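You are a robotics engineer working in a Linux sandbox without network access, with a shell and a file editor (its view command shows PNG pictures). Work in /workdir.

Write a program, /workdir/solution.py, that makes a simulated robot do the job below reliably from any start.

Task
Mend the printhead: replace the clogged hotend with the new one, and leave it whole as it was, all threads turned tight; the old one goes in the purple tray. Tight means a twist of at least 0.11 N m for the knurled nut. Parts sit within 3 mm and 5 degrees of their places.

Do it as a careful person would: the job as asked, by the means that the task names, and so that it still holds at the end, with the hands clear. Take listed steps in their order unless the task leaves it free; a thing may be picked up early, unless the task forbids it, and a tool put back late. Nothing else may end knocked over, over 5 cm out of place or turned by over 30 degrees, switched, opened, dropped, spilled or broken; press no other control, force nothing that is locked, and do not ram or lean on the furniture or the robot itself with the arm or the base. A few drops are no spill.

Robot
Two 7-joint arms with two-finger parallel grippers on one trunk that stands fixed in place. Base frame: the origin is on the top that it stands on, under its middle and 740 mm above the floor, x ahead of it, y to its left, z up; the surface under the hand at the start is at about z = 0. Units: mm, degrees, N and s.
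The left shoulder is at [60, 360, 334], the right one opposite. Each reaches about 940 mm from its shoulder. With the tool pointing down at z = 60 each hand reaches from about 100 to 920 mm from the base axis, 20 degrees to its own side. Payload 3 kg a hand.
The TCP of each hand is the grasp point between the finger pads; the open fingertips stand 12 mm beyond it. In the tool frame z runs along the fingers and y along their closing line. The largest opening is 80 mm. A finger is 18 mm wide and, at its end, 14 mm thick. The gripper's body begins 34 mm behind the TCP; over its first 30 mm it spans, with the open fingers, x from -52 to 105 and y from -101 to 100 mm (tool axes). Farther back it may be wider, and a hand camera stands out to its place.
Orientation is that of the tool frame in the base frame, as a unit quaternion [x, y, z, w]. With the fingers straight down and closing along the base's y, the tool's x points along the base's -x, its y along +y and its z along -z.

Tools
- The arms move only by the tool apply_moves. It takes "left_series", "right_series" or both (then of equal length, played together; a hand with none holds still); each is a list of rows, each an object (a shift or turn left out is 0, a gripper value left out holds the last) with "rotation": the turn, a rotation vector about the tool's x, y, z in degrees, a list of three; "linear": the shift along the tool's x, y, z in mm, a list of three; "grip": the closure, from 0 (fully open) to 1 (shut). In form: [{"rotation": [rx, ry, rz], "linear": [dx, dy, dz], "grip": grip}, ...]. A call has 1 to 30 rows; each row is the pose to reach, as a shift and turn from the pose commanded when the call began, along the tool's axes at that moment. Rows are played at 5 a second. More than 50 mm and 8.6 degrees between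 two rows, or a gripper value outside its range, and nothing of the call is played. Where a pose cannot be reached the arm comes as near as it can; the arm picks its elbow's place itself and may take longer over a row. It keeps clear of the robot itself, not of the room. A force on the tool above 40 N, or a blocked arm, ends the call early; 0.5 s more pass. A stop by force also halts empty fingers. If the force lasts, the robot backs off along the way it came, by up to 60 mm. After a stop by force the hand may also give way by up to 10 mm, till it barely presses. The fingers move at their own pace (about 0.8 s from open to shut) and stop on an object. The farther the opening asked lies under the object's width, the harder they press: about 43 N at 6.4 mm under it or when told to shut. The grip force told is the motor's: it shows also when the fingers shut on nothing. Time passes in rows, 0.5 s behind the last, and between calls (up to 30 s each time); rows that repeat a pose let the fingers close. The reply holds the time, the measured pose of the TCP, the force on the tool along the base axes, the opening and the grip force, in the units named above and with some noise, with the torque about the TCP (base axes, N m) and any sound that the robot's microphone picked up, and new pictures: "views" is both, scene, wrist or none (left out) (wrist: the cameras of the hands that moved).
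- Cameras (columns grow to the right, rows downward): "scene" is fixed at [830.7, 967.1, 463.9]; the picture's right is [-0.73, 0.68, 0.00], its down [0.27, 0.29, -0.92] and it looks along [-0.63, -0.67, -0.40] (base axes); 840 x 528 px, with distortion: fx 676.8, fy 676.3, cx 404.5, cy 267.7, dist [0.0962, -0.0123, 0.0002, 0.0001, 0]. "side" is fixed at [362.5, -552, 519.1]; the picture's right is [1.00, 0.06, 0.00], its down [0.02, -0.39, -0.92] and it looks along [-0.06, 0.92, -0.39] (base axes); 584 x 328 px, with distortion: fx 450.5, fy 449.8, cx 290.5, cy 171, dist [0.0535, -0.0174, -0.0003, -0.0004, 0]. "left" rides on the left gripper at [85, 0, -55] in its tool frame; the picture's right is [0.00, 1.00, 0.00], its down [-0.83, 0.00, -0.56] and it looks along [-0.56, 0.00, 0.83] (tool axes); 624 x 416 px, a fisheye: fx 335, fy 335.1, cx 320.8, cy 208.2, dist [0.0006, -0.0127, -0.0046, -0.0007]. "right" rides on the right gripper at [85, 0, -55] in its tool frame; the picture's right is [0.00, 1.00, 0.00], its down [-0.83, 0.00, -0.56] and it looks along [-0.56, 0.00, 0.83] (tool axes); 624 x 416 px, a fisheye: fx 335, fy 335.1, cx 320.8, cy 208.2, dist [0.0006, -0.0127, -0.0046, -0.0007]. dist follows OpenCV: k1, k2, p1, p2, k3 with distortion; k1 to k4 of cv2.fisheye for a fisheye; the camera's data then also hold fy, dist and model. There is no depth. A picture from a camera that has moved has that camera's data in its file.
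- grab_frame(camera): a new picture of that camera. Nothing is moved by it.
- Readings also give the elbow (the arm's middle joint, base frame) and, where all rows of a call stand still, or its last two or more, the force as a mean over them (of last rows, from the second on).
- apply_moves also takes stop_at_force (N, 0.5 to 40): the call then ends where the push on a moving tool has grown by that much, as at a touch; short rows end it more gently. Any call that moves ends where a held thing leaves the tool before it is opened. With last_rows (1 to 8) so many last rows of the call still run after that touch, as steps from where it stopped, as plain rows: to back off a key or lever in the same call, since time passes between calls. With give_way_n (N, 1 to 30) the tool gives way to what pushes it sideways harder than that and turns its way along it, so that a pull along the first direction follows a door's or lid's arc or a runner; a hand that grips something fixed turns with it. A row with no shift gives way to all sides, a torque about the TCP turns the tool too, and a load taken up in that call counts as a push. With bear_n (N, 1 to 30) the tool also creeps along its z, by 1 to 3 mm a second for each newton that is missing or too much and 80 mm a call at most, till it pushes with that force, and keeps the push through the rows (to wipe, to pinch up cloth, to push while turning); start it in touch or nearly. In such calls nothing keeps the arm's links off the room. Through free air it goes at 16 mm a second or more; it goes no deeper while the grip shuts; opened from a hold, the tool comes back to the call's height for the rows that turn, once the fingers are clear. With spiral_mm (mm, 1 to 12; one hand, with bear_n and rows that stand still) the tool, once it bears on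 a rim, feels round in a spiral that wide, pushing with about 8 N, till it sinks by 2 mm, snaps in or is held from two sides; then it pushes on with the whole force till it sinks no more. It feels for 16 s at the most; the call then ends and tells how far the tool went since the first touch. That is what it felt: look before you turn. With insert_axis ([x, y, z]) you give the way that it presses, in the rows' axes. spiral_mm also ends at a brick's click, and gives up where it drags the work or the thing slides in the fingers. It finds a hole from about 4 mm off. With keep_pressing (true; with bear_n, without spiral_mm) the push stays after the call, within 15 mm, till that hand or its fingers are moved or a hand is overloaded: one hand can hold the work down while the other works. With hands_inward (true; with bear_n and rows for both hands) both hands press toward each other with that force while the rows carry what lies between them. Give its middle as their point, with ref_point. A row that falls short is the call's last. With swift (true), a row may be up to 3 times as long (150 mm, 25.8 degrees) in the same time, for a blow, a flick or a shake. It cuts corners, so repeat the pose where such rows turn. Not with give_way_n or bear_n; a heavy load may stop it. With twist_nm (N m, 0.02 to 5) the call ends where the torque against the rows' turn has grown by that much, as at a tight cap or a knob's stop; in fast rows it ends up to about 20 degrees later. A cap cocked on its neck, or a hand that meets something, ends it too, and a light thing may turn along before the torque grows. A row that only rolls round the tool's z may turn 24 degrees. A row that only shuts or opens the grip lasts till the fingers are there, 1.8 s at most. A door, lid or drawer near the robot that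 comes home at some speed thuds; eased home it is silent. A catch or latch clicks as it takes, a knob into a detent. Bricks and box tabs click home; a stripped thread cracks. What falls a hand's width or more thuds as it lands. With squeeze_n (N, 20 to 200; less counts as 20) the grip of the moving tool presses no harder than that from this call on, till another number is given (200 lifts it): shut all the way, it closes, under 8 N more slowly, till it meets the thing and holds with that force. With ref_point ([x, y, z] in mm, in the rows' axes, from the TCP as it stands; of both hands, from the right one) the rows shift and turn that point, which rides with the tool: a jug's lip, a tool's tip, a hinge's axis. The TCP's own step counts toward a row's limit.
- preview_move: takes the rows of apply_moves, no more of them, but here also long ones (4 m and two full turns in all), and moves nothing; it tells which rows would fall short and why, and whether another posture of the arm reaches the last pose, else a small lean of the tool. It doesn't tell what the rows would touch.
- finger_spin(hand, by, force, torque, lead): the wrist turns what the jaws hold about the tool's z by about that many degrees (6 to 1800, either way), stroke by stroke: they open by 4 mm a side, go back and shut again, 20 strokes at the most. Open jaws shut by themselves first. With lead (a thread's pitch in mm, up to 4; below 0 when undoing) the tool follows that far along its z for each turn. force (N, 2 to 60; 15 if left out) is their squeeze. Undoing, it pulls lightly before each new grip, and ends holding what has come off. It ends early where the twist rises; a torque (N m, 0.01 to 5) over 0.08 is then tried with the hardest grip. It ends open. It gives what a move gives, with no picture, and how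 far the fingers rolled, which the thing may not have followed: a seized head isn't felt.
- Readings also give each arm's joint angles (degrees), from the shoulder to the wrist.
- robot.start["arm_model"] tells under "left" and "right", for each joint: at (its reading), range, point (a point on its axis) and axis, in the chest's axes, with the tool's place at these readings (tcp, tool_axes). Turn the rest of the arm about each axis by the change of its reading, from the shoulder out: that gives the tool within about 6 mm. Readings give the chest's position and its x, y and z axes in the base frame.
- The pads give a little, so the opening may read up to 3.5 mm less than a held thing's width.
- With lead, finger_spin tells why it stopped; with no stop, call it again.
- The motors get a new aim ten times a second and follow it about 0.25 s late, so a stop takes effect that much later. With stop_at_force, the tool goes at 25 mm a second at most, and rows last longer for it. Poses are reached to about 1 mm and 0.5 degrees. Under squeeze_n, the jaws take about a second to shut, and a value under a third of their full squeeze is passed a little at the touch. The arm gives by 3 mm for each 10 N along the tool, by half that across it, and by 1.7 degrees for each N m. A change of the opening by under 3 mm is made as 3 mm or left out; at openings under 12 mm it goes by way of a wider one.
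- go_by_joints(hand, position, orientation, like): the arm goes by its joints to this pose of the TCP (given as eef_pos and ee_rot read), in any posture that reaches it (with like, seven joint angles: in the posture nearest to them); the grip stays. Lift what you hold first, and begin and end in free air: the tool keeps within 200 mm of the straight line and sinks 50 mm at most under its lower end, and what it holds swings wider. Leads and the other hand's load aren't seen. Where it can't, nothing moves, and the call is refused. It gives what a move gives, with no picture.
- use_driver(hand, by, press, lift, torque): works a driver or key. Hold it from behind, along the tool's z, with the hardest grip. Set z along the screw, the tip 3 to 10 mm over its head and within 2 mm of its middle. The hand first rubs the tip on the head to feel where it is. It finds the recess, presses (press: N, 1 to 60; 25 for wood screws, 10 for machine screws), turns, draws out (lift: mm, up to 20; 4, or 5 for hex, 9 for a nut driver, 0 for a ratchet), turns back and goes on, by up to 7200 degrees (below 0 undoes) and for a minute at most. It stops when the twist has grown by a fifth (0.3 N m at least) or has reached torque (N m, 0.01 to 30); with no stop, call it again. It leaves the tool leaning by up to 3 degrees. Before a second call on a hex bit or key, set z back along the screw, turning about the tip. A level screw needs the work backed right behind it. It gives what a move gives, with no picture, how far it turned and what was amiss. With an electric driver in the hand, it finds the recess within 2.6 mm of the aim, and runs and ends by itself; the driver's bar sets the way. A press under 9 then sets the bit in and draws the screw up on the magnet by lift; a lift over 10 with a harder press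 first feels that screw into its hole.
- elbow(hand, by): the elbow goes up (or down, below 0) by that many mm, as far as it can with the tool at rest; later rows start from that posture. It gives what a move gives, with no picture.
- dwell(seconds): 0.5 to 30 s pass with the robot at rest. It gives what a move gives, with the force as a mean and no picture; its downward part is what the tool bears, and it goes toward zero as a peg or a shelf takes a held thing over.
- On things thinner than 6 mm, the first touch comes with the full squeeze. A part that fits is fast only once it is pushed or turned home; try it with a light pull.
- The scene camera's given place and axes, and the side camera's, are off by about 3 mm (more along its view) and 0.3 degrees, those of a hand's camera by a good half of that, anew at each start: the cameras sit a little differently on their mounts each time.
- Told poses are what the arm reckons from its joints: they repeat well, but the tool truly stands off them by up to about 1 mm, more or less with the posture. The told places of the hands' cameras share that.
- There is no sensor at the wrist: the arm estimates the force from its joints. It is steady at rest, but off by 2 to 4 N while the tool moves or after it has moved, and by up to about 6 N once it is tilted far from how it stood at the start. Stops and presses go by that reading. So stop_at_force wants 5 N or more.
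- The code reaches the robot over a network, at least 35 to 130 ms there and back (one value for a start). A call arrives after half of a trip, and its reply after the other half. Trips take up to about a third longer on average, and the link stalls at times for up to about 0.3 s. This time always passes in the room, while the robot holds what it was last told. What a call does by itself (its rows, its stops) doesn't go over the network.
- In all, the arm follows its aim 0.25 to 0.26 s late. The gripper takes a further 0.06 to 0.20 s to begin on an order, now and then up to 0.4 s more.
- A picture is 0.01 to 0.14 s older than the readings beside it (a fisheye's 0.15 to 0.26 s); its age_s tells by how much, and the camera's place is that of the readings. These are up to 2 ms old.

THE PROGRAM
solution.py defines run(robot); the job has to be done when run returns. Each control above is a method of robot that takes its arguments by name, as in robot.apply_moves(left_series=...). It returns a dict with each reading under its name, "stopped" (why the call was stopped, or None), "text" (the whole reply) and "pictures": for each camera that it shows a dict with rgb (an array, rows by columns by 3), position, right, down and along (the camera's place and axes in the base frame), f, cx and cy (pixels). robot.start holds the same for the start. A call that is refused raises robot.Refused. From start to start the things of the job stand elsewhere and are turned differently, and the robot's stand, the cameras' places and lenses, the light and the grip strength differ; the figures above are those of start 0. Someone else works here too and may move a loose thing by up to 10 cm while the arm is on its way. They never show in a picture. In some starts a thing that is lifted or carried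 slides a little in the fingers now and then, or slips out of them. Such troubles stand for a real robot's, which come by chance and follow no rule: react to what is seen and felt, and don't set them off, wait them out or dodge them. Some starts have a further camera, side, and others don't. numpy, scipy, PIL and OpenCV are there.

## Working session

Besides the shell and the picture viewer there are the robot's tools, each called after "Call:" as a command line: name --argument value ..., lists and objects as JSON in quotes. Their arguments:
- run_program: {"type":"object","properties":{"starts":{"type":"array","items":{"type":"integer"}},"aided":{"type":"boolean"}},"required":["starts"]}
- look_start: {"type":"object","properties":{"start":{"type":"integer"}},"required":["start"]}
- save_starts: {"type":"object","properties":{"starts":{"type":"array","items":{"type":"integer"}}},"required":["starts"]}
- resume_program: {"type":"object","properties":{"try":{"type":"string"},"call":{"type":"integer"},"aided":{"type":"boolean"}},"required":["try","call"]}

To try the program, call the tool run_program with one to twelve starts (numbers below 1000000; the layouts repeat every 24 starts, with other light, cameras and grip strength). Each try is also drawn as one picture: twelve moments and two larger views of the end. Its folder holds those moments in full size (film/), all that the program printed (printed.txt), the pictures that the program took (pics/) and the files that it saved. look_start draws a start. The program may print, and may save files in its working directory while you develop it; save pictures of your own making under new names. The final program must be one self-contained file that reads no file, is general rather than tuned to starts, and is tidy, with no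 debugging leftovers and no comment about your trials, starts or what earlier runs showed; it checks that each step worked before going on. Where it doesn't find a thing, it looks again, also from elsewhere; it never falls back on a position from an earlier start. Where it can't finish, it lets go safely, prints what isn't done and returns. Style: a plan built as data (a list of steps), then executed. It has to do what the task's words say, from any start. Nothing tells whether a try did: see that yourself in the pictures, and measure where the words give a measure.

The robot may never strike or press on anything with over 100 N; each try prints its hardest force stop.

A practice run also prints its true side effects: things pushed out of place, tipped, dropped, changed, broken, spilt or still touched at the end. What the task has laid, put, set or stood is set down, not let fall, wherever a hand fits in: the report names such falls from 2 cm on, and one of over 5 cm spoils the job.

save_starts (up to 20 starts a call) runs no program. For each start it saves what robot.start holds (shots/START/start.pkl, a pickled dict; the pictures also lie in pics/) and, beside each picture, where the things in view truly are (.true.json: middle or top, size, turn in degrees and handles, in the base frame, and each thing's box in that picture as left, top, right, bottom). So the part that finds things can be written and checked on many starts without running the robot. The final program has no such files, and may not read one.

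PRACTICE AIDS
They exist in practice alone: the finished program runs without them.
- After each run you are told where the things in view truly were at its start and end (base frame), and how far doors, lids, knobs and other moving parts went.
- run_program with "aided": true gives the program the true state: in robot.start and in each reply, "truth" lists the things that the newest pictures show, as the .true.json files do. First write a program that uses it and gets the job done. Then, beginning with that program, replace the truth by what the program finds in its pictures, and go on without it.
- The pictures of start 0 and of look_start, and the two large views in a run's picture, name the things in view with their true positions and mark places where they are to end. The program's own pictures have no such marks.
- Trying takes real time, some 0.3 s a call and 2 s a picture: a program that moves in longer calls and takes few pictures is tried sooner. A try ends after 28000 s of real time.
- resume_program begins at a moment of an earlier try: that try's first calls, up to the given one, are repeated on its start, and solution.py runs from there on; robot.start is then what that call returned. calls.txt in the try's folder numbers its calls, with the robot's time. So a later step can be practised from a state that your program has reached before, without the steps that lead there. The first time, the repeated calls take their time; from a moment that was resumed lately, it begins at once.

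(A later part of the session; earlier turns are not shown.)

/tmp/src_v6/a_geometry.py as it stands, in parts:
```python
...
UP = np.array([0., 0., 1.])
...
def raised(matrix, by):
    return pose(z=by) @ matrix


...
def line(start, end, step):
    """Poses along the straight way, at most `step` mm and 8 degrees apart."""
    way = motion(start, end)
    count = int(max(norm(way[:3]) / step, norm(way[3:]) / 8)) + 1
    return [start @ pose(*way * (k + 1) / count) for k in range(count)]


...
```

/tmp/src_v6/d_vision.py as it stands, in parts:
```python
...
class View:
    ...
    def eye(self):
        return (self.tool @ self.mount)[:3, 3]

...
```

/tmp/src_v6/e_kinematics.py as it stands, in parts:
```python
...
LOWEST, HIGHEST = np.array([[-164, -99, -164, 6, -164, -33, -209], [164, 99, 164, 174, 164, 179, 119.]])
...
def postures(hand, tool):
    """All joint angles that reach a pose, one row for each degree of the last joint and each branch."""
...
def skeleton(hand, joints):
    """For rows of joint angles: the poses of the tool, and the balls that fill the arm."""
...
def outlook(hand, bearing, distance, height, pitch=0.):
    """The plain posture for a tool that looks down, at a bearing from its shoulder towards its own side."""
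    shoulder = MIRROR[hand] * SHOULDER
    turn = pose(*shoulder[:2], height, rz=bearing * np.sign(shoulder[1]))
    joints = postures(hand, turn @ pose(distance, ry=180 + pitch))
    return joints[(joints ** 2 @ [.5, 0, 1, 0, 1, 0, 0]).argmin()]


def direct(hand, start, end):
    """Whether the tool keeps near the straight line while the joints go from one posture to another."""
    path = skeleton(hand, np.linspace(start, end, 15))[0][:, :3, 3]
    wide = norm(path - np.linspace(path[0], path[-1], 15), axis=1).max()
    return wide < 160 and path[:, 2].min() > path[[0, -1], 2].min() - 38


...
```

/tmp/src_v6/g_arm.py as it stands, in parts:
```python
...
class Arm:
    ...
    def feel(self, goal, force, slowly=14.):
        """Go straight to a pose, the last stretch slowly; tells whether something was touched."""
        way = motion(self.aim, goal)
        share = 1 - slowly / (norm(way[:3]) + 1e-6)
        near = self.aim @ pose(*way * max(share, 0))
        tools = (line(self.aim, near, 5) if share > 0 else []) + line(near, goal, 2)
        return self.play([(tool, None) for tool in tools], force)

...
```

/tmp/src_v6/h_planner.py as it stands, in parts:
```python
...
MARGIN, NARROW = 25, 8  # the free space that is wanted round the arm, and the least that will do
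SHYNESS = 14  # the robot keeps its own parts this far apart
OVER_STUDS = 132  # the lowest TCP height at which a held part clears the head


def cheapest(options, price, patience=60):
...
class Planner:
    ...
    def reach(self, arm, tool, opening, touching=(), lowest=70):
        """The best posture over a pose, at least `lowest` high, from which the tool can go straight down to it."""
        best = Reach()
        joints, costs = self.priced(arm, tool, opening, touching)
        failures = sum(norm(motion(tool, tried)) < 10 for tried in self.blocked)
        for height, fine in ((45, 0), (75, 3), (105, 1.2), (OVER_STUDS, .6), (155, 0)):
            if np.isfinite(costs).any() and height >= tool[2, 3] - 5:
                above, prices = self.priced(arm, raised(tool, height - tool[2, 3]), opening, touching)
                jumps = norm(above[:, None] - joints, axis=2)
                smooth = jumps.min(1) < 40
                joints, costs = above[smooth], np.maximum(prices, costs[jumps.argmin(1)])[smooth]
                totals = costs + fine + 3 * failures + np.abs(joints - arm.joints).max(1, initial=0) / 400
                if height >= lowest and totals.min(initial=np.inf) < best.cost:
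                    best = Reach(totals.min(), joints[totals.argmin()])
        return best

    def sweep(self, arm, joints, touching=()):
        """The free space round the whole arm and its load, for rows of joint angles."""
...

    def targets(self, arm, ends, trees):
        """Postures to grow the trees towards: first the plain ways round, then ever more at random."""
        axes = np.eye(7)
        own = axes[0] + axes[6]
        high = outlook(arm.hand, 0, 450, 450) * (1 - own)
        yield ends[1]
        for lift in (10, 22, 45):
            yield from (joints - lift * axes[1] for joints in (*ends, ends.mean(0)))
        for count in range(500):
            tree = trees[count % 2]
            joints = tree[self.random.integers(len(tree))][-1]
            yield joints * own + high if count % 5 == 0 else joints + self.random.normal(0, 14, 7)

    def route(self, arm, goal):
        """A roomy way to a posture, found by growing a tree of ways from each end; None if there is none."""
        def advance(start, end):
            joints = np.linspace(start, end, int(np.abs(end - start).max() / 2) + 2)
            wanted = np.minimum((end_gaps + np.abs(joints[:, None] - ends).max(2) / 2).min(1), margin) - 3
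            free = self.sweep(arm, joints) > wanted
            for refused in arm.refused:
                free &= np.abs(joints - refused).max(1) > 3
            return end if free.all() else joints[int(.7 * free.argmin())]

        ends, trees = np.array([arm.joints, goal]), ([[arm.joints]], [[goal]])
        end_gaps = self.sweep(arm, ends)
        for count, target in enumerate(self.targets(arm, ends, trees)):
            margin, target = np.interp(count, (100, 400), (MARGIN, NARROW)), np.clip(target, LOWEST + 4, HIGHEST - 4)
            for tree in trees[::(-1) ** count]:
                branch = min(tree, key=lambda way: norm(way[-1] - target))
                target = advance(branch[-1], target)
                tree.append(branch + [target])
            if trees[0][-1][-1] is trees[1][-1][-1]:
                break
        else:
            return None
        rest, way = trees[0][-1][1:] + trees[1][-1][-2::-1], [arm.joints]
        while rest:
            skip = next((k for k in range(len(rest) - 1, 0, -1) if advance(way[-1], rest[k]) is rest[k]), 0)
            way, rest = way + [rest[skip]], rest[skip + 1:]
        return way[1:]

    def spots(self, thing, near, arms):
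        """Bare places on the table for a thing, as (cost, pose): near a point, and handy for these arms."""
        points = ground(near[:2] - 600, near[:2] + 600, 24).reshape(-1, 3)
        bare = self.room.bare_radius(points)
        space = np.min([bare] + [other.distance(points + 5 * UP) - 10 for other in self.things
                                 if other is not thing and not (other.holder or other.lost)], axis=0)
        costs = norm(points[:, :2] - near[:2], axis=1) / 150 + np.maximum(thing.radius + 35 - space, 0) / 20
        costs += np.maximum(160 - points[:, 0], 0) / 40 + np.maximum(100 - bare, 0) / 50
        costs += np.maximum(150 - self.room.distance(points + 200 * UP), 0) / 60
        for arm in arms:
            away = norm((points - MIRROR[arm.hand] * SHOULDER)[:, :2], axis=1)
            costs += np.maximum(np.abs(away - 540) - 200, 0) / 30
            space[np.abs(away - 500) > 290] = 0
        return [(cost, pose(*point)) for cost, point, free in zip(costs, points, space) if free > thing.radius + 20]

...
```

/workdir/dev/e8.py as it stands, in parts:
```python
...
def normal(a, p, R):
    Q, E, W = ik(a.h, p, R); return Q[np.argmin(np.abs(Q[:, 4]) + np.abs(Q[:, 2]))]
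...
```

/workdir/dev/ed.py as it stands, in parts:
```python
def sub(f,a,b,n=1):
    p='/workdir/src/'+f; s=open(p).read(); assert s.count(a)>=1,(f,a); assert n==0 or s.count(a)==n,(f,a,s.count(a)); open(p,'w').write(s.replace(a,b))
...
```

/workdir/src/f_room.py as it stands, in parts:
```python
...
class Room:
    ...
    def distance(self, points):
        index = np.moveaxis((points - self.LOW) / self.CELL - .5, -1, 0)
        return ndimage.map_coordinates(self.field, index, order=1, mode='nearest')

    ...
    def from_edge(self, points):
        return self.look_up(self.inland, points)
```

```bash
ps aux | grep mock | head; grep -E "carried" /tmp/a.txt /tmp/b.txt | cut -c1-260; cat /workdir/dev/mock.py
```

```text
agent    11770  0.0  0.0   4320  2640 ?        S    02:18   0:00 grep mock
/tmp/a.txt:6 OK  ['right'] sim 788 calls 453 swings 109 pics 56 strokes 71 cpu 115 max 37 leaflet 26 carried s [37.8 23.6  9.7] top 643 slid 
/tmp/a.txt:9 OK  ['right'] sim 730 calls 441 swings 59 pics 53 strokes 125 cpu 115 max 46 leaflet 35 carried s [19.9  1.9  0. ] top 450 slid 
/tmp/a.txt:14 OK  ['left'] sim 716 calls 403 swings 77 pics 54 strokes 64 cpu 139 max 63 leaflet 77 carried s [25.8 12.2  3.3] top 576 slid 
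/tmp/a.txt:16 OK  ['right'] sim 687 calls 373 swings 61 pics 55 strokes 42 cpu 114 max 26 leaflet 37 carried s [24.4  7.1  0. ] top 616 slid 
/tmp/b.txt:3 OK  ['left'] sim 804 calls 440 swings 97 pics 61 strokes 42 cpu 190 max 52 leaflet 27 carried s [34.  18.9  0. ] top 598 slid [ 61. 101.]
/tmp/b.txt:0 OK  ['left'] sim 823 calls 428 swings 85 pics 61 strokes 42 cpu 216 max 65 leaflet 29 carried s [51.   6.1  2. ] top 470 slid [79. -5.]
/tmp/b.txt:19 OK  ['left'] sim 796 calls 439 swings 94 pics 62 strokes 42 cpu 203 max 46 leaflet 48 carried s [31.5  8.9  0. ] top 701 slid [102.  60.]
from r3 import *
import traceback, builtins
NAMES=('left0','right0','right1','right2','left1','left2')
class Refused(Exception): pass
def leaflet_gap(Ls,balls):
    out=np.inf
    for L in Ls:
        p=carry(inv(L),balls[...,:3]); a=np.array([-96,0.]); b=np.array([50,265.]); q=p[...,1:]
        def seg(a,b):
            t=np.clip((q-a)@(b-a)/((b-a)@(b-a)),0,1); return norm(q-a-t[...,None]*(b-a),axis=-1)
        d=np.minimum(seg(a,b),seg(np.array([96,0.]),b)); d=np.hypot(d,np.maximum(np.abs(p[...,0])-210,0))
        out=np.minimum(out,(d-balls[...,3]).min())
    return out
def lie(t,side): return side.shape.solids[0].frame@inv(t.upright.shape.solids[0].frame)
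def sided(t,side,P):
    spins=[0] if t.period==360 else range(0,360,t.period or 5)
    return max((P@pose(rz=a)@inv(lie(t,side)) for a in spins),key=lambda S:S[2,2])
def settle(t,P):
    side=max(t.sides,key=lambda side:sided(t,side,P)[2,2]); return level(sided(t,side,P),0)@lie(t,side)
class Mock:
    Refused=Refused
    def __init__(s,l,seed=0,move=0,slip=0,tip=0):
        s.tip=tip; s.aloft=np.zeros(3); s.top=0; s.slid=[]
        s.l=l; s.rng=np.random.default_rng(seed); s.move=move; s.slip=slip; s.L=leaflets(l)
        st=pickle.load(open(f'/workdir/shots/{l}/start.pkl','rb')); s.q={h:np.array(st[h+'_joint angles'],float) for h in MIRROR}
        s.T={h:skeleton(h,s.q[h][None])[0][0] for h in MIRROR}; s.w={h:80. for h in MIRROR}; s.held={h:None for h in MIRROR}
        s.th=make_things(); H,N,R=things_true(l); s.P={n:H@t.seat for n,t in s.th.items() if t.seat is not None}; s.P.update({'carriage':H,'new hotend':N,'tray':R})
        s.home=dict(s.q); s.clock=0; s.calls=0; s.pics=0; s.gap=np.inf; s.gapat=None; s.wound={'front nut':0,'rear nut':0}; s.start=s.reply(); s.swings=0; s.strokes=0; s.step=''
    def reply(s,stopped=None,text=''):
        r={'stopped':stopped,'text':text,'clock':s.clock}
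        for h in MIRROR:
            r.update({h+'_eef_pos':s.T[h][:3,3].tolist(),h+'_ee_rot':Rotation.from_matrix(s.T[h][:3,:3]).as_quat().tolist(),h+'_joint angles':s.q[h].tolist(),h+'_grip_width':s.w[h],h+'_grip_force':20. if s.held[h] else 0.,h+'_contact_force':[0,0,0],h+'_moment':[0,0,0]})
        return r
    def solve(s,h,T,q,lim=40):
        q0=q; q=q.copy(); Wt=np.array([1,1,1,4,4,4.])
        for it in range(14):
            Ts=skeleton(h,q+np.r_[np.zeros((1,7)),np.eye(7)*.01])[0]; S=inv(Ts[0])@np.r_[Ts[1:],T[None]]
            M=np.c_[S[:,:3,3],Rotation.from_matrix(S[:,:3,:3]).as_rotvec(degrees=True)]*Wt; J=M[:7].T/.01; e=M[7]
            if it>1 and norm(e)<.02: break
            pull=np.clip((s.home[h]-q)*[0,0,.5,0,0,0,0],-6,6) if it==0 else np.zeros(7)
            w=np.ones(7)
            for _ in range(3):
                Jw=J*w; d=w*(pull+Jw.T@np.linalg.solve(Jw@Jw.T+.01*np.eye(6),e-Jw@pull)); out=(q+d<LOWEST)|(q+d>HIGHEST)
                if not out.any(): break
                w[out]*=.02
            q=np.clip(q+d*min(1,15/(np.abs(d).max()+1e-9)),LOWEST,HIGHEST)
        return q if norm(e)<1 and np.abs(q-q0).max()<lim else None
    def check(s,h,Q):
        t,b=skeleton(h,Q); hb=hand_balls(s.w[h]); hs=np.tile(hb,(len(Q),1,1)); hs[...,:3]=hb[:,:3]@t[:,:3,:3].swapaxes(1,2)+t[:,None,:3,3]
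        g=leaflet_gap(s.L,np.concatenate([hs,b[:,8:]],1))
        if g<s.gap: s.gap=g; s.gapat=s.step
        if g<10 and '-v' in sys.argv:
            B=np.concatenate([hs,b[:,8:]],1); G=np.array([[leaflet_gap(s.L,x[None]) for x in r] for r in B]); i,j=np.unravel_index(G.argmin(),G.shape)
            builtins.print('      leaflet %.0f'%g,h,len(Q),i,'ball',j,B[i,j].round(),'room %.0f'%(s.job.planner.room.distance(B[i,j,:3][None])[0]-B[i,j,3]),Q[i].round(),[f.name for f in traceback.extract_stack()[-7:-2]])
    def tools(s,k): (key,rows),=[(a,b) for a,b in k.items() if a.endswith('series')]; h=key[:-7]; return h,rows,[s.T[h]@pose(*r['linear'],*r['rotation']) for r in rows]
    def preview_move(s,**k):
        h,rows,Ts=s.tools(k); q=s.q[h]
        for i,T in enumerate(Ts):
            q=s.solve(h,T,q)
            if q is None and '-v' in sys.argv: builtins.print('      preview short',h,s.q[h].round(),s.T[h][:3,3],'->',T[:3,3],Ts[-1][:3,3],[f.name for f in traceback.extract_stack()[-6:-1]])
            if q is None: return {'text':'hand would fall short: row %d'%(i+1)}
        return {'text':'every row is in reach'}
    def carry(s,h):
        if s.held[h]:
            n=s.held[h][0]; P=s.T[h]@s.held[h][1]
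            if n=='carriage': s.P.update({m:P@inv(s.P[n])@Q for m,Q in s.P.items() if m not in (n,'tray') and s.onhead(Q)})
            s.P[n]=P
    def onhead(s,P): return norm((inv(s.P['carriage'])@P)[:2,3])<45
    def drop(s,h):
        n=s.held[h][0]; s.held[h]=None; P=s.P[n]; t=s.th[n]
        if n=='carriage': return
        if s.onhead(P):
            m=motion(s.P['carriage']@t.seat,P); assert norm(m[:2])<1.5,(n,m)
            s.P[n]=s.P['carriage']@raised(t.seat,0 if t.period else min(s.wound[n],THREAD))
        else: s.P[n]=settle(t,P)
    def apply_moves(s,stop_at_force=None,**k):
        h,rows,Ts=s.tools(k); assert 1<=len(rows)<=30; s.calls+=1; s.clock+=.5
        for r,T in zip(rows,Ts):
            m=motion(s.T[h],T); assert norm(m[:3])<=50 and (norm(m[3:])<=8.6 or norm(m[3:5])<.01 and abs(m[5])<=24.001),m
            s.clock+=.2; q=s.solve(h,T,s.q[h])
            if q is None:
                if '-v' in sys.argv: builtins.print('      short',h,s.q[h].round(),s.T[h][:3,3],'->',T[:3,3],m,[f.name for f in traceback.extract_stack()[-6:-1]])
                return s.reply()
            if s.held[h] and s.held[h][0] in s.wound and s.onhead(s.P[s.held[h][0]]) and s.P[s.held[h][0]][2,3]<98:
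                n=s.held[h][0]; s.wound[n]=np.clip(s.wound[n]-m[5]*PITCH/360,0,THREAD+.01)
                if s.wound[n]<THREAD and m[2]<-1 and stop_at_force: return s.reply('force',"row's line")
            if stop_at_force and s.onhead(T) and T[2,3]<(67.5 if norm((inv(s.P['carriage'])@T)[:2,3])>10 else 50) and m[2]>0: return s.reply('force',"row's line")
            s.T[h],s.q[h]=T,q; s.carry(h); s.check(h,q[None])
            for mv in [n for n in s.P if s.move and not s.held[h] and n not in('carriage','tray') and not s.onhead(s.P[n]) and T[2,3]<75 and norm((T-s.P[n])[:2,3])<30 and m[2]>0 and s.w[h]>s.th[n].width+11 and (s.move>1 or 'hotend' in n)][:1]:
                s.move=0
                for _ in range(99):
                    P=pose(*circle(s.rng.uniform(0,360))*s.rng.uniform(50,100))@s.P[mv]@pose(rz=s.rng.uniform(-30,30))
                    if all(s.th[n].bulk.distance(carry(inv(s.P[n]),P[:3,3]+5*UP))>s.th[mv].radius+12 for n in s.P if n!=mv) and stand().distance(P[:3,3]+5*UP)>60 and leaflet_gap(s.L,np.r_[P[:3,3],60][None])>0 and s.job.planner.room.bare_radius(P[None,:3,3])>20: s.P[mv]=P; break
            if 'grip' in r:
                w=80*(1-r['grip']); assert 0<=w<=80
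                if s.held[h] and w>s.w[h]+1: s.drop(h)
                if not s.held[h] and w<42<s.w[h] and norm((s.P['carriage']@s.th['carriage'].square_grasp(0)-T)[:3,3])<5: s.held[h]='carriage',inv(T)@s.P['carriage']; s.w[h]=41; s.slid.append(T[:2,3])
                if not s.held[h]:
                    c=[(t.upright.bulk.distance(carry(inv(s.P[n]),T[:3,3]+8*T[:3,2]))+.02*norm((s.P[n]-T)[:3,3]),n) for n,t in s.th.items() if t.seat is not None and (s.w[h]>t.width>w or not s.onhead(T))] or [(99,'fan')]
                    n=min(c)[1]; t=s.th[n]; P=s.P[n]; ax=T[:3,1]; so=t.upright.bulk.solids[0]; dims=np.r_[2*(so.core+so.corner),so.top]
                    if t.period==0 and abs(P[2,2])>.9: k=0; P=P@pose(rz=np.degrees(np.arctan2(*(P[:3,:2].T@ax)[::-1])))
                    else:
                        flat=[k for k in range(3) if abs(P[2,k])<.5]; k=max(flat,key=lambda k: abs(P[:3,k]@ax)); mid=P@so.frame@[0,0,so.top/2,1]
                        d=wrap(np.degrees(np.arctan2(ax[1],ax[0])-np.arctan2(P[1,k],P[0,k])),180); P=pose(*mid[:3],rz=d)@pose(*-mid[:3])@P
                    if min(c)[0]<7 and s.w[h]>dims[k]>w: s.held[h]=n,inv(T)@P; s.w[h]=dims[k]-1-2.4*('hot' in n and k==0 and carry(inv(P),T[:3,3])[1]<-15); s.strokes+=not t.period
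                    else: s.w[h]=w
        return s.reply()
    def go_by_joints(s,hand,position,orientation,like):
        like=np.array(like); T=skeleton(hand,like[None])[0][0]; s.calls+=1; s.swings+=1; s.clock+=.7+np.abs(like-s.q[hand]).max()/43
        if s.held[hand]:
            pts=skeleton(hand,np.linspace(s.q[hand],like,20))[0][:,:3,3]; dt=np.abs(like-s.q[hand]).max()/43; edge=s.job.planner.room.from_edge(pts)
            s.aloft+=dt*np.array([1,(pts[:,2]>200).mean(),(edge<50).mean()]); s.top=max(s.top,pts[:,2].max())
            if '-v' in sys.argv and (pts[:,2].max()>200 or edge.min()<50): builtins.print('      aloft',s.held[hand][0],hand,'z %.0f edge %.0f'%(pts[:,2].max(),edge.min()),pts[0].round(),pts[-1].round(),s.q[hand].round(),like.round())
        s.check(hand,np.linspace(s.q[hand],like,40)); s.T[hand],s.q[hand]=T,like; s.home[hand]=like; s.carry(hand)
        if s.held[hand] and s.slip and not s.onhead(T) and s.rng.random()<s.slip and s.job.planner.room.bare_radius(T[None,:3,3])>40:
            n=s.held[hand][0]; s.drop(hand); s.P[n]=pose(*s.rng.normal(0,8,2))@s.P[n]; t=s.th[n]; s.P[n]=level(s.P[n],0)@pose(rz=s.rng.normal(0,20))@lie(t,t.sides[s.rng.integers(len(t.sides))*s.tip]); return s.reply('lost','lost')
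        return s.reply()
    def finger_spin(s,hand,**k): s.clock+=20; return s.reply(None,'rose to the torque')
    def grab_frame(s,camera):
        s.pics+=1
        for n in NAMES:
            sh=SHOTS.setdefault((s.l,n),None) or SHOTS.__setitem__((s.l,n),shot(runof(s.l),n)) or SHOTS[s.l,n]
            if n.startswith(camera) and norm(sh['p']-s.T[camera][:3,3])<3: return {'pictures':{camera:sh['pic']}}
        C=(s.T[camera]@CAMERA)[:3,:3]; return {'pictures':{camera:dict(sh['pic'],rgb=sh['pic']['rgb'],right=C[:,0],down=C[:,1],along=C[:,2],fake=True)}}
SHOTS={}
real_sightings=Eyes.sightings
def m_match(self,view,thing,guess,spans,slack,shape=None):
    P=sided(thing,thing.side,W.P[thing.name]); per=thing.period
    if P[2,2]<.9: return .1,guess
    P=P@pose(rz=(lambda d: d-wrap(d,per) if per else d)(yaw_of(guess)-yaw_of(P))) if abs(P[2,2])>.99 else P
    m=np.abs(motion(guess,P)); ok=(m[:3]<np.array(spans[:3])+2.5+np.array([0,0,3])).all() and m[5]<spans[5]+3 and view.shows(carry(P,[[0,0,20 if thing.radius<50 else 60]])).all()|(thing.radius>60)|bool(thing.holder)
    return (.8,P@pose(*W.rng.normal(0,.15,2))) if ok else (.1,guess)
def m_sightings(self,views,thing,middle,span,least=.33):
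    if not any(v.picture.get('fake') for v in views): return real_sightings(self,views,thing,middle,span)
    P=W.P[thing.name]; px=[v.project(P[None,:3,3])[0] for v in views]
    P=level(max((sided(thing,side,P) for side in thing.sides),key=lambda S:S[2,2]),0)
    return [pose(*W.rng.normal(0,1,2))@P@pose(rz=W.rng.normal(0,3))] if any(10<u<614 and 10<v<287 for u,v in px) and np.abs(P[:2,3]-middle[:2]).max()<span else []
def m_cal(self,arm,views,places): self.head.put(W.P['carriage']); arm.doubt=.5
def m_identify(self,view,thing,doubt):
    P=W.P[thing.name]; side=max(thing.sides,key=lambda side:sided(thing,side,P)[2,2]); thing.lay(side); thing.put(level(sided(thing,side,P),0)); return True
_learn=Room.learn
Room.learn=lambda self,views,things: None if any(v.picture.get('fake') for v in views) else _learn(self,views,things)
Eyes.match,Eyes.sightings,Eyes.calibrate,Eyes.identify=m_match,m_sightings,m_cal,m_identify
_route=Planner.route
def m_route(self,arm,goal):
    t=time.time(); way=_route(self,arm,goal)
    if '-v' in sys.argv and (way is None or len(way)>3 or time.time()-t>2): builtins.print('      route %.1fs'%(time.time()-t),arm.hand,way and len(way),arm.joints.round(),goal.round(),skeleton(arm.hand,np.array([arm.joints,goal]))[0][:,:3,3].round().tolist(),self.sweep(arm,np.array([arm.joints,goal])).round(),arm.load and arm.load.name)
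    return way
Planner.route=m_route
def trial(l,verbose=False,**k):
    global W
    W=Mock(l,**k); job=W.job=Job(W); out=[]; t0=time.time(); notes=[]
    import lib
    lib.print=lambda *a: notes.append(' '.join(map(str,a)))
    ok=True; tm=[]
    for step in PLAN:
        W.step=step[2]; t=time.time(); c=W.clock; sw=W.swings
        try: ok=perform(job,*step)
        except Exception: notes.append(traceback.format_exc()[-700:]); ok=False
        tm.append(time.time()-t)
        if verbose:
            th=job.things[step[1]]; builtins.print('  %-40s %.1fs cpu %.0f sim %d swings'%(step[2],tm[-1],W.clock-c,W.swings-sw),th.place[:3,3] if th.offset is not None else '',*[(a.hand[0],a.joints.round().astype(int).tolist()) for a in job.arms if np.abs(a.joints-a.rest).max()>40])
        if not ok: break
    del lib.print
    print(l,'OK ' if ok else 'FAIL '+step[2],[a.hand for a in job.team],'sim %.0f calls %d swings %d pics %d strokes %d cpu %.0f max %.0f leaflet %.0f'%(W.clock,W.calls,W.swings,W.pics,W.strokes,time.time()-t0,max(tm),W.gap),'carried s',W.aloft.round(1),'top %.0f'%W.top,'slid',(W.slid[1]-W.slid[0]).round() if len(W.slid)>1 else '')
    for n in dict.fromkeys(notes): print('     ',n[:900],'x%d'%notes.count(n))
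    return job
if __name__=='__main__':
    kw={a.split('=')[0]:float(a.split('=')[1]) if '.' in a else int(a.split('=')[1]) for a in sys.argv[1:] if '=' in a}
    for l in [int(a) for a in sys.argv[1:] if a.isdigit()] or range(24): trial(l,'-v' in sys.argv,**kw)
```

```bash
cd /workdir/src; cat i_eyes.py
```

```text
# ------------------------------------------------------------------------------ finding things

RECOGNISED = .36  # the least agreement between a shape's edges and a picture
COLOURED, PLAIN = .33, .45  # the least agreement with a thing's colours, and one that leaves little doubt


class Eyes:
    """Keeps what is known about the things' places in line with the pictures."""

    def __init__(self, things):
        self.things, self.head, self.tray = list(things.values()), things['carriage'], things['tray']
        self.table, self.false_leads = 0., []

    def whole(self, thing):
        """A thing's shape, with all that sits on it."""
        shape = thing.shape
        for part in self.things:
            if part.holder is thing:
                shape = shape.joined(part.shape.placed(part.offset))
        return shape

    def match(self, view, thing, guess, spans, slack, shape=None):
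        """Lay a thing on a picture, within `spans` of a guess: (how well it agrees, its pose)."""
        hand = view.blinds
        view.blinds = hand + [(other.shape, other.place) for other in self.things
                              if other not in (thing, thing.holder) and not other.lost
                              and not (shape and other.holder is thing) and norm((other.place - guess)[:2, 3]) < 200]
        turnable = np.array([1, 1, 1, 1, 1, thing.period > 0])
        place, score = snap([view], shape or thing.shape, guess, turnable * spans)
        place, share = fit([view], shape or thing.shape, place, turnable * slack)
        view.blinds = hand
        return min(score, share), place

    def on_head(self, point):
        return self.head.distance(point * [1, 1, 0] + 6 * UP) < 0

    def floor(self, thing):
        """The height at which a thing lies flat where it is."""
        in_tray = thing.seat is not None and self.tray.distance(thing.place[:3, 3] * [1, 1, 0] + 14 * UP) < -7
        return self.table + TRAY_FLOOR * in_tray

    def landings(self, views, thing, middle, span, step):
        """Where a fallen thing may lie, as (score, pose): between the other things, in the tray or on the head."""
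        others = [other for other in self.things if other is not thing and not other.lost]
        between = [view.without([solid.placed(other.place) for other in others for solid in other.shape.solids]
                                + stand().solids) for view in views]
        found = [lead for side in thing.sides for lead in search(between, side, middle, span, step)]
        for bed, floors in ((self.tray, [TRAY_FLOOR]), (self.head, range(13, int(thing.seat[2, 3]) + 35, 11))):
            found += [(score, place) for side in thing.sides for floor in floors
                      for score, place in search(views, side, bed.place[:3, 3], 105, step, floor)
                      if bed.distance(place[:3, 3] * [1, 1, 0] + 6 * UP) < 0]
        if self.on_head(middle):
            found.append((PLAIN, self.head.place @ thing.seat))
        return found

    def sightings(self, views, thing, middle, span, least=COLOURED):
        """Places within `span` of a point where a thing's colours show, the likeliest first."""
        step = np.clip(max(thing.radius / 12, span / 200), 2, 6)
        if thing.lost and thing.fallen:
            found = self.landings(views, thing, middle, span, step)
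        else:
            taken = [other for other in self.things if other is not thing and not (other.holder or other.lost)]
            found = [(score, place) for score, place
                     in search(views, thing.side._replace(shape=self.whole(thing)), middle, span, step)
                     if all(other.distance(place[:3, 3] + 5 * UP) > 3 for other in taken)]
        return [raised(place, self.table) for score, place in sorted(found, key=lambda lead: -lead[0]) if score >= least
                and sum(lead is thing and norm((there - place)[:2, 3]) < 15 for lead, there in self.false_leads) < 2]

    def spot(self, views, thing, middle, span, least=COLOURED):
        """Find a thing roughly, from afar; tells whether it was seen."""
        places = self.sightings(views, thing, middle, span, least)
        if places:
            thing.suppose(places[0])
        return bool(places)

    def miss(self, thing, words):
        """Give up the place where a thing was thought to be; returns the trouble to raise."""
        self.false_leads.append((thing, thing.place))
        thing.lose()
        return Trouble(words)

    def guesses(self, view, thing, middle, floor):
        """For each heading at which a thing's colours show well near a point, its likeliest pose."""
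        side = thing.side._replace(shape=self.whole(thing))
        places, yaws, scores = colour_scores([view], side, middle, 24, 2, floor - self.table)
        return [pose(*places.reshape(-1, 3)[layer.argmax(), :2], floor, rz=yaw)
                for yaw, layer in zip(yaws, scores) if layer.max() > max(.6 * scores.max(), .6 * COLOURED)]

    def locate(self, view, thing, doubt):
        """Find a thing exactly, on the table right below; `doubt` is how far the camera may be off in height.

        Returns the pose at which it appears, which is above or under the table by the camera's error.
        """
        def best(guesses):
            trials = [self.match(view, thing, raised(guess, z), (5, 5, 0, 0, 0, 8), (2, 2, doubt, 0, 0, 2), shape)
                      for guess in guesses for z in ((0, -3, 3, -6, 6) if doubt > 1 else (0,))]
            return max([(quality, place), *trials], key=lambda pair: pair[0])

        shape, floor = self.whole(thing), self.floor(thing)
        known = level(thing.place, floor)
        quality, place = 0, known
        quality, place = best([known])
        if quality < .7:
            turns = (0, 90) if thing.period == 180 else (0,)
            sighted = self.sightings([view], thing, known[:3, 3], 150)
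            quality, place = best(there @ pose(rz=turn) for there in sighted for turn in turns)
            if sighted and (quality < .5 or norm(motion(known, place)) > 8):
                quality, place = best(self.guesses(view, thing, sighted[0][:3, 3], floor))
        if quality < .5:
            quality, place = best(pose(*8 * way) @ known for way in circle(np.arange(0, 360, 60)))
        if quality < .7:
            quality, place = best([level(place, floor)])
        if quality < RECOGNISED:
            raise self.miss(thing, f'the {thing.name} is not where it was')
        along = (view.tool @ view.mount)[:3, 2]
        thing.put(pose(*place[:3, 3] + (floor - place[2, 3]) / along[2] * along, rz=thing.heading(place)))
        return place

    def identify(self, view, thing, doubt):
        """See on which side a fallen thing lies; tells whether it lies flat, or else in its seat on the head."""
        def best(side, guesses):
            thing.lay(side)
            trials = [self.match(view, thing, guess, (6, 6, 0, 0, 0, 6), (2, 2, doubt, 0, 0, 2)) for guess in guesses]
            return *max(trials, key=lambda trial: trial[0]), side

        lead, floor, found = thing.place, self.floor(thing), []
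        if self.on_head(lead[:3, 3]):
            thing.lay(thing.upright)
            return self.follow_part(view, thing, 1.3 * RECOGNISED)
        for side in thing.sides:
            thing.lay(side)
            found.append(best(side, [level(lead, floor), *self.guesses(view, thing, lead[:3, 3], floor)]))
        upright = best(thing.upright, [level(place, floor) for _, place, _ in found])
        quality, place, side = max(found + [upright], key=lambda trial: trial[0] * (1.2 if trial[2] is thing.upright else 1))
        thing.lay(side)
        if quality > 1.2 * RECOGNISED:
            thing.put(pose(*place[:2, 3], floor, rz=thing.heading(place)))
        return quality > 1.2 * RECOGNISED

    def estimate(self, views, thing):
        """Find a fallen thing that is propped up on something, by its colours as seen from several sides."""
        trials = [(*search(views, side, thing.place[:3, 3], 36, 2, floor)[0], side)
                  for side in thing.sides for floor in range(1, int(thing.seat[2, 3]) + 40, 4)]
        score, place, side = max(trials, key=lambda trial: trial[0])
        if score < PLAIN:
            raise self.miss(thing, f'the {thing.name} is not where it seemed to be')
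        thing.lay(side)
        thing.suppose(raised(place, self.table))

    def follow_head(self, view):
        """Take note of the small shifts that the head makes when it is worked on."""
        before = self.head.place
        quality, place = self.match(view, self.head, before, (3, 3, 0, 0, 0, 2), (1.5, 1.5, 0, 0, 0, 1.5))
        if quality > 1.4 * RECOGNISED:
            self.head.put(place)
        else:
            self.locate(view, self.head, 0)
        if np.abs(motion(before, self.head.place)).max() > 8:
            raise Trouble('the head has moved')

    def follow_load(self, view, thing):
        """Measure how a thing sits in the fingers; tells whether it sits well enough to go on the head."""
        if thing.period:
            near = self.match(view, thing, thing.place, (0, 3, 3, 0, 0, 0), (.5, 2, 2, 2, 0, 1))
            wide = self.match(view, thing, thing.place, (0, 8, 8, 16, 0, 0), (.5, 2, 2, 3, 0, 1))
            quality, place = wide if wide[0] > near[0] + .15 else near
        else:
            quality, place = self.match(view, thing, thing.place, (0, 6, 0, 0, 0, 0), (.5, 1, .2, 0, 0, 0))
        if quality < .8 * RECOGNISED:
            thing.fallen = True
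            return False
        _, along, sunk, tipped, _, _ = motion(thing.place, place)
        if 'hotend' in thing.name and abs(sunk) < 2 and abs(tipped) < 3:
            place = self.match(view, thing, thing.place @ pose(y=along), (0, 3, 0, 0, 0, 0), (.5, 2, 0, 0, 0, 1))[1]
        thing.put(place, thing.holder)
        x, _, z = thing.offset[:3, 3]
        upright = thing.offset[2, 2] < -np.cos(np.radians(3))
        return upright and abs(z - thing.grip_height) < 4 and (thing.period > 0 or abs(x) < 1.8)

    def follow_part(self, view, thing, least=RECOGNISED):
        """Measure how a part sits on the head; tells whether it was seen there."""
        if 'hotend' in thing.name:
            spans, slack = (1.5, 4, 6, 0, 0, 0), (1, 2, 1.5, 2, 0, 2)
        else:
            spans, slack = (0, 0, 8, 0, 0, 0), np.array([.5, .5, 2, 1, 1, .5]) * [1, 1, 1, *[thing.period > 0] * 3]
        quality, place = self.match(view, thing, self.head.place @ raised(thing.seat, 3), spans, slack)
        if quality > least:
            thing.put(place, self.head)
        return quality > least

    def calibrate(self, arm, views, places):
        """From views of the head at several rolls, and where each put it: the camera's place, and the head's."""
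        known = np.vstack([np.c_[np.eye(3), -(view.tool @ view.mount)[:3, :3]] / .3 for view in views])
        seen = np.hstack([place[:3, 3] for place in places]) / .3
        prior = np.diag([0, 0, 1 / .7, 1 / 2, 1 / 2, 1 / 3.5])
        head, shift = np.linalg.lstsq(np.r_[known, prior], np.r_[seen, np.zeros(6)], rcond=None)[0].reshape(2, 3)
        for view in views:
            view.mount = view.mount @ pose(*shift)
        slack = 2, 2, .6, 0, 0, 2, 1.5, 1.5, 2, .2, .2, .2
        place, share = fit(views, self.whole(self.head), pose(*head, rz=yaw_of(places[0])), slack)
        if share < 1.4 * RECOGNISED:
            raise Trouble('the views of the head do not agree')
        self.head.put(place)
        arm.mount, arm.doubt, self.table = views[0].mount, .5, place[2, 3]
```

```bash
cat /tmp/a.txt /tmp/b.txt > /tmp/before_partial.txt; grep -E "aloft|carried" /tmp/before_partial.txt | sed 's/\.\]/]/g; s/\. / /g; s/  */ /g' | cut -c1-175 | head -70
```

```text
 aloft front nut right z 212 edge 75 [246 295 155] [275 152 212] [ 75 34 -1 96 0 50 -135] [ 60 8 8 130 -7 35 -139]
 aloft front nut right z 212 edge 75 [275 152 212] [178 29 155] [ 60 8 8 130 -7 35 -139] [ 64 -5 10 155 2 30 -137]
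 aloft grille right z 424 edge 152 [274 293 155] [278 310 424] [ 78 36 -7 94 5 51 -62] [ 78 14 -7 94 5 51 -62]
 aloft grille right z 424 edge 0 [278 310 424] [ 405 -165 301] [ 78 14 -7 94 5 51 -62] [ 32 -35 -3 164 -1 28 -101]
 aloft grille right z 301 edge 94 [ 405 -165 301] [ 370 -187 155] [ 32 -35 -3 164 -1 28 -101] [ 32 -13 -3 164 -1 28 -101]
 aloft fan right z 276 edge 152 [274 293 155] [279 313 276] [ 78 36 -7 94 5 51 -62] [ 78 26 -7 94 5 51 -62]
 aloft fan right z 276 edge 121 [279 313 276] [418 341 155] [ 78 26 -7 94 5 51 -62] [ 63 58 0 54 -0 68 -23]
 aloft shroud right z 601 edge 16 [275 293 155] [311 58 601] [ 78 36 -7 94 5 51 -62] [ 60 -35 -1 130 4 39 -52]
 aloft shroud right z 601 edge 14 [311 58 601] [330 -87 296] [ 60 -35 -1 130 4 39 -52] [ 42 -37 5 166 3 28 -42]
 aloft shroud right z 296 edge 88 [330 -87 296] [ 299 -115 155] [ 42 -37 5 166 3 28 -42] [ 42 -15 5 166 3 28 -42]
 aloft clamp right z 421 edge 149 [287 278 155] [292 295 421] [ 73 34 -3 97 2 49 -62] [ 73 12 -3 97 2 49 -62]
 aloft clamp right z 533 edge 0 [292 295 421] [ 460 -144 532] [ 73 12 -3 97 2 49 -62] [ 35 -42 -6 145 1 32 -103]
 aloft clamp right z 532 edge 68 [ 460 -144 532] [ 407 -169 87] [ 35 -42 -6 145 1 32 -103] [ 32 9 -3 148 6 35 -99]
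 aloft old hotend right z 277 edge 152 [274 293 155] [280 313 277] [ 73 36 -1 94 1 50 -63] [ 73 26 -1 94 1 50 -63]
 aloft old hotend right z 277 edge 102 [280 313 277] [ 80 160 155] [ 73 26 -1 94 1 50 -63] [ 16 37 72 130 -49 49 -9]
 aloft new hotend left z 625 edge 99 [227 435 105] [704 434 625] [ -29 7 -24 162 -145 -27 -42] [ 21 -8 -34 113 -58 -4 -55]
 aloft new hotend left z 625 edge 0 [704 434 625] [ 396 -195 374] [ 21 -8 -34 113 -58 -4 -55] [ 68 3 -9 120 -24 26 -70]
 aloft new hotend left z 374 edge 78 [ 396 -195 374] [ 298 -258 155] [ 68 3 -9 120 -24 26 -70] [ 68 27 1 115 7 22 -73]
 aloft new hotend right z 191 edge 12 [ 298 -259 105] [ 435 -252 191] [-45 24 81 156 128 -30 37] [-32 3 73 152 107 -29 12]
 aloft new hotend right z 643 edge 0 [ 435 -252 191] [ 601 -125 643] [-32 3 73 152 107 -29 12] [ -2 -20 26 121 61 10 -3]
 aloft new hotend right z 643 edge 0 [ 601 -125 643] [454 244 499] [ -2 -20 26 121 61 10 -3] [ 55 9 1 98 22 34 -37]
 aloft new hotend right z 499 edge 24 [454 244 499] [274 293 155] [ 55 9 1 98 22 34 -37] [ 77 36 -6 94 5 51 -62]
 aloft clamp right z 159 edge 27 [ 466 -139 155] [ 494 -173 159] [ 39 4 -10 145 1 32 -103] [ 35 4 -12 143 4 33 -99]
 aloft clamp right z 530 edge 27 [ 494 -173 159] [ 461 -143 530] [ 35 4 -12 143 4 33 -99] [ 39 -41 -10 145 1 32 -103]
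 aloft clamp right z 531 edge 0 [ 461 -143 530] [292 295 421] [ 39 -41 -10 145 1 32 -103] [ 73 12 -3 97 2 49 -62]
 aloft clamp right z 421 edge 150 [292 295 421] [287 278 155] [ 73 12 -3 97 2 49 -62] [ 73 34 -3 97 2 49 -62]
 aloft shroud right z 296 edge 88 [ 298 -115 155] [326 -83 296] [ 50 -15 -5 166 -2 28 -38] [ 50 -37 -5 166 -2 28 -38]
 aloft shroud right z 424 edge 0 [326 -83 296] [278 310 424] [ 50 -37 -5 166 -2 28 -38] [ 77 14 -6 94 5 51 -62]
 aloft shroud right z 424 edge 152 [278 310 424] [274 293 155] [ 77 14 -6 94 5 51 -62] [ 77 36 -6 94 5 51 -62]
 aloft fan right z 294 edge 121 [418 341 155] [427 358 294] [ 63 58 0 53 -0 68 -23] [ 63 48 0 53 -0 68 -23]
 aloft fan right z 294 edge 130 [427 358 294] [274 293 155] [ 63 48 0 53 -0 68 -23] [ 77 36 -6 94 5 51 -62]
 aloft grille right z 458 edge 95 [ 370 -187 155] [ 389 -175 458] [ 33 -13 -4 164 -2 28 -101] [ 33 -58 -4 164 -2 28 -101]
 aloft grille right z 499 edge 0 [ 389 -175 458] [278 310 424] [ 33 -58 -4 164 -2 28 -101] [ 77 14 -6 94 5 51 -62]
 aloft grille right z 424 edge 152 [278 310 424] [274 293 155] [ 77 14 -6 94 5 51 -62] [ 77 36 -6 94 5 51 -62]
6 OK ['right'] sim 788 calls 453 swings 109 pics 56 strokes 71 cpu 115 max 37 leaflet 26 carried s [37.8 23.6 9.7] top 643 slid 
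 aloft old hotend right z 450 edge 144 [ 542 -205 155] [242 52 450] [ 47 11 -28 136 9 35 -15] [ 66 -20 -0 122 -0 78 7]
 aloft old hotend right z 450 edge 132 [242 52 450] [338 -56 155] [ 66 -20 -0 122 -0 78 7] [148 24 -95 151 42 38 98]
9 OK ['right'] sim 730 calls 441 swings 59 pics 53 strokes 125 cpu 115 max 46 leaflet 35 carried s [19.9 1.9 0 ] top 450 slid 
 aloft rear nut left z 454 edge 141 [ 488 -305 155] [ 496 -313 454] [ 42 64 31 50 -29 72 -18] [ 42 42 31 50 -29 72 -18]
 aloft rear nut left z 454 edge 112 [ 496 -313 454] [ 412 -109 155] [ 42 42 31 50 -29 72 -18] [ 51 20 2 119 -1 40 -31]
 aloft clamp left z 437 edge 132 [ 471 -293 155] [ 483 -301 437] [ 36 60 37 61 -34 69 -56] [ 36 38 37 61 -34 69 -56]
 aloft clamp left z 437 edge 0 [ 483 -301 437] [ 156 -185 363] [ 36 38 37 61 -34 69 -56] [ 74 -10 6 133 -2 36 -45]
 aloft clamp left z 363 edge 124 [ 156 -185 363] [ 148 -157 155] [ 74 -10 6 133 -2 36 -45] [ 74 12 6 133 -2 36 -45]
 aloft old hotend left z 242 edge 100 [ 484 -277 155] [ 356 -220 242] [ 46 53 17 66 -15 63 -61] [ 54 19 10 110 -8 42 -37]
 aloft old hotend left z 242 edge 107 [ 356 -220 242] [230 -14 105] [ 54 19 10 110 -8 42 -37] [ 63 5 3 154 -1 21 -14]
 aloft new hotend left z 170 edge 0 [326 63 155] [418 171 170] [ -49 77 94 149 -80 80 -192] [ -49 32 94 149 -80 80 -192]
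 aloft new hotend left z 453 edge 0 [418 171 170] [ 491 -286 453] [ -49 32 94 149 -80 80 -192] [ 50 30 9 66 -8 63 -67]
 aloft new hotend left z 453 edge 151 [ 491 -286 453] [ 484 -277 155] [ 50 30 9 66 -8 63 -67] [ 50 52 9 66 -8 63 -67]
 aloft clamp left z 575 edge 118 [ 147 -157 155] [ 146 -131 575] [ 88 12 -7 133 3 36 -48] [ 88 -33 -7 133 3 36 -48]
 aloft clamp left z 576 edge 3 [ 146 -131 575] [ 483 -302 438] [ 88 -33 -7 133 3 36 -48] [ 37 37 37 61 -33 69 -56]
 aloft clamp left z 438 edge 132 [ 483 -302 438] [ 471 -293 155] [ 37 37 37 61 -33 69 -56] [ 37 59 37 61 -33 69 -56]
 aloft fan left z 277 edge 101 [ 339 -181 155] [ 409 -268 277] [ 71 24 -8 114 5 42 -68] [ 60 28 2 90 -3 53 -67]
 aloft fan left z 277 edge 102 [ 409 -268 277] [ 483 -277 155] [ 60 28 2 90 -3 53 -67] [ 49 52 12 66 -11 63 -66]
 aloft rear nut left z 454 edge 97 [ 412 -109 155] [ 496 -312 454] [ 64 21 -11 119 6 40 -36] [ 42 42 31 50 -29 72 -30]
 aloft rear nut left z 454 edge 140 [ 496 -312 454] [ 487 -305 155] [ 42 42 31 50 -29 72 -30] [ 42 64 31 50 -29 72 -30]
14 OK ['left'] sim 716 calls 403 swings 77 pics 54 strokes 64 cpu 139 max 63 leaflet 77 carried s [25.8 12.2 3.3] top 576 slid 
 aloft duct right z 263 edge 136 [232 223 155] [236 245 263] [ 80 24 -7 114 4 42 -109] [ 80 14 -7 114 4 42 -109]
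 aloft duct right z 263 edge 136 [236 245 263] [ 492 -185 155] [ 80 14 -7 114 4 42 -109] [ 23 4 -1 144 0 32 -158]
 aloft new hotend right z 378 edge 102 [100 174 155] [ 637 -242 378] [103 13 -17 133 24 32 99] [ 9 -2 1 119 9 49 38]
 aloft new hotend right z 378 edge 106 [ 637 -242 378] [ 611 -246 155] [ 9 -2 1 119 9 49 38] [ 9 20 1 119 9 49 38]
 aloft new hotend right z 616 edge 141 [ 591 -233 155] [459 2 616] [ 7 15 7 128 -3 37 49] [ 44 -25 -2 120 2 40 -32]
 aloft new hotend right z 616 edge 164 [459 2 616] [255 223 155] [ 44 -25 -2 120 2 40 -32] [ 82 25 -11 113 7 43 -113]
 aloft duct right z 236 edge 232 [ 492 -185 155] [ 512 -170 236] [ 37 4 -15 144 2 32 -159] [ 37 -6 -15 144 2 32 -159]
 aloft duct right z 236 edge 146 [ 512 -170 236] [232 223 155] [ 37 -6 -15 144 2 32 -159] [ 80 24 -6 114 4 42 -109]
16 OK ['right'] sim 687 calls 373 swings 61 pics 55 strokes 42 cpu 114 max 26 leaflet 37 carried s [24.4 7.1 0 ] top 616 slid 
 aloft shroud left z 468 edge 101 [350 624 155] [439 282 468] [-35 -7 -8 158 -2 29 -61] [ 16 -56 -5 162 -2 29 -7]
 aloft shroud left z 468 edge 306 [439 282 468] [222 9 297] [ 16 -56 -5 162 -2 29 -7] [ 68 -36 -3 166 -2 28 46]
 aloft shroud left z 297 edge 264 [222 9 297] [206 48 155] [ 68 -36 -3 166 -2 28 46] [ 68 -14 -3 166 -2 28 46]
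 aloft old hotend left z 450 edge 100 [350 624 155] [485 509 450] [-49 -7 7 158 2 29 -60] [-19 -20 -0 122 -0 78 -55]
 aloft old hotend left z 450 edge 222 [485 509 450] [271 -37 450] [-19 -20 -0 122 -0 78 -55] [ 62 -20 -0 122 -0 78 -43]
```

```bash
pkill -f mock.py; cd /workdir/dev; cat ed.py; cat build.sh; cat > /tmp/e1.py <<'EOF'
from ed import *
sub('h_planner.py', """OVER_STUDS = 132  # the lowest TCP height at which a held part clears the head
""", """OVER_STUDS = 132  # the lowest TCP height at which a held part clears the head
CARRYING = 175  # the TCP height under which a load is carried, where there is such a way
""")
sub('h_planner.py', '''    def targets(self, arm, ends, trees):
        """Postures to grow the trees towards: first the plain ways round, then ever more at random."""
        axes = np.eye(7)
        own = axes[0] + axes[6]
        high = outlook(arm.hand, 0, 450, 450) * (1 - own)
        yield ends[1]
''', '''    def exposure(self, arm, joints):
        """For rows of joint angles: how high a load is, and on the same scale how near the table's edge."""
        points = skeleton(arm.hand, joints)[0][:, :3, 3]
        return np.c_[points[:, 2], 400 - 3 * self.room.from_edge(points)] * bool(arm.load)

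    def targets(self, arm, ends, trees):
        """Postures to grow the trees towards: low ones for a load, the plain ways round, then ever more at random."""
        axes = np.eye(7)
        own = axes[0] + axes[6]
        high = outlook(arm.hand, 0, 450, 450) * (1 - own)
        yield ends[1]
        for spread in np.linspace(0, 30, 200 if arm.load else 0):
            joints = self.random.normal(ends[0] + self.random.uniform(.1, .9) * (ends[1] - ends[0]), spread)
            yield lowered(arm.hand, joints, self.random.uniform(OVER_STUDS, CARRYING))
''')
sub('h_planner.py', '''            free = self.sweep(arm, joints) > wanted
''', '''            free = (self.sweep(arm, joints) > wanted) & (self.exposure(arm, joints) < ceiling).all(1)
''')
sub('h_planner.py', '''        end_gaps = self.sweep(arm, ends)
        for count, target in enumerate(self.targets(arm, ends, trees)):
            margin, target = np.interp(count, (100, 400), (MARGIN, NARROW)), np.clip(target, LOWEST + 4, HIGHEST - 4)
''', '''        end_gaps, end_exposure = self.sweep(arm, ends), self.exposure(arm, ends).max(0)
        for count, target in enumerate(self.targets(arm, ends, trees)):
            margin, target = np.interp(count, (100, 400), (MARGIN, NARROW)), np.clip(target, LOWEST + 4, HIGHEST - 4)
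            ceiling = np.maximum(end_exposure + 15, np.interp(count, (80, 200, 400), (CARRYING, 280, 900)))
''')
sub('h_planner.py', '''        costs += np.maximum(150 - self.room.distance(points + 200 * UP), 0) / 60
''', '''        costs += np.maximum(150 - self.room.distance(points + 200 * UP), 0) / 60
        costs += np.maximum(150 - self.room.from_edge(points), 0) / 60
''')
sub('h_planner.py', '''                totals = costs + fine + 3 * failures + np.abs(joints - arm.joints).max(1, initial=0) / 400
''', '''                swings = np.abs(joints - arm.joints).max(1, initial=0)
                totals = costs + fine + 3 * failures + swings / (150 if arm.load else 400)
''')
sub('e_kinematics.py', '''def direct(hand, start, end):''', '''def lowered(hand, joints, height):
    """The nearest posture that has the tool straight under or over where it is, at this height."""
    tool = skeleton(hand, joints[None])[0][0]
    options = postures(hand, raised(tool, height - tool[2, 3]))
    return options[norm(options - joints, axis=1).argmin()] if len(options) else joints


def direct(hand, start, end):''')
sub('g_arm.py', "line(near, goal, 2)", "line(near, goal, 1.5)")
EOF
python3 /tmp/e1.py; cat lib.py | head -30
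```

```text
def sub(f,a,b,n=1):
    p='/workdir/src/'+f; s=open(p).read(); assert s.count(a)>=1,(f,a); assert n==0 or s.count(a)==n,(f,a,s.count(a)); open(p,'w').write(s.replace(a,b))
def cut(f,a,b,new):
    """replace from the start of a up to (not including) b"""
    p='/workdir/src/'+f; s=open(p).read(); assert s.count(a)==1,(f,a,s.count(a)); i=s.index(a); j=s.index(b,i+1) if b else len(s); open(p,'w').write(s[:i]+new+s[j:])
#!/bin/bash
# build.sh            -> final program;  build.sh 'python settings' -> with harness
cd /workdir; cat src/[a-z]_*.py > solution.py
if [ -n "$1" ]; then cat dev/harness.py >> solution.py; printf '%s\n' "$1" >> solution.py; fi
python3 -c "import ast;ast.parse(open('/workdir/solution.py').read())" && wc -l solution.py
import sys,glob,pickle,os,time; sys.path.insert(0,'/workdir/dev')
from shots import shot,sheet,gam
for _f in sorted(glob.glob('/workdir/src/[a-z]_*.py')): exec(compile(open(_f).read(),_f,'exec'))
np.set_printoptions(precision=2,suppress=True,linewidth=200)
OFF = {'head carriage': 24, 'neck clamp': 0, 'cooling duct': -9, 'clogged hotend': -3.5, 'new hotend': -3.5}
def tpose(s,name,k=0):
    c=[t for t in s['truth'] if t['name']==name][k]
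    ctr=c.get('centre') or c['top']; z=c['foot_top_z'][0] if 'foot_top_z' in c else 0
    return pose(ctr[0],ctr[1],z,rz=c['yaw'])@pose(0,-OFF.get(name,0),0)
def view(s,mount=None): return View(s['pic'],s['p'],s['w'],CAMERA if mount is None else mount)
def draw(v,shape,place,sc=3,pad=25,size=None):
    px,n,_=sight(v,shape,place,[0]); off=np.arange(-2,2.1,.5); c=v.contrast(px,n,off); k=c.argmax(1)
    x0,y0=np.maximum(px.min(0)-pad,0).astype(int); x1,y1=np.minimum(px.max(0)+pad,[624,416]).astype(int)
    if size: sc=min(size/(x1-x0),size/(y1-y0))
    im=cv2.resize(gam(v.picture['rgb'][y0:y1,x0:x1]),None,fx=sc,fy=sc,interpolation=cv2.INTER_CUBIC)
    for (u,w),kk,cc in zip(px,k,c.max(1)):
        cv2.circle(im,(int(((u-x0+.5)*sc-.5)*8),int(((w-y0+.5)*sc-.5)*8)),11,(0,0,255) if cc<4.5 else (0,255,0) if abs(off[kk])<.6 else (255,0,0),-1,cv2.LINE_AA,3)
    return imTraceback (most recent call last):
  File "/tmp/e1.py", line 1, in <module>
    from ed import *
ModuleNotFoundError: No module named 'ed'
```

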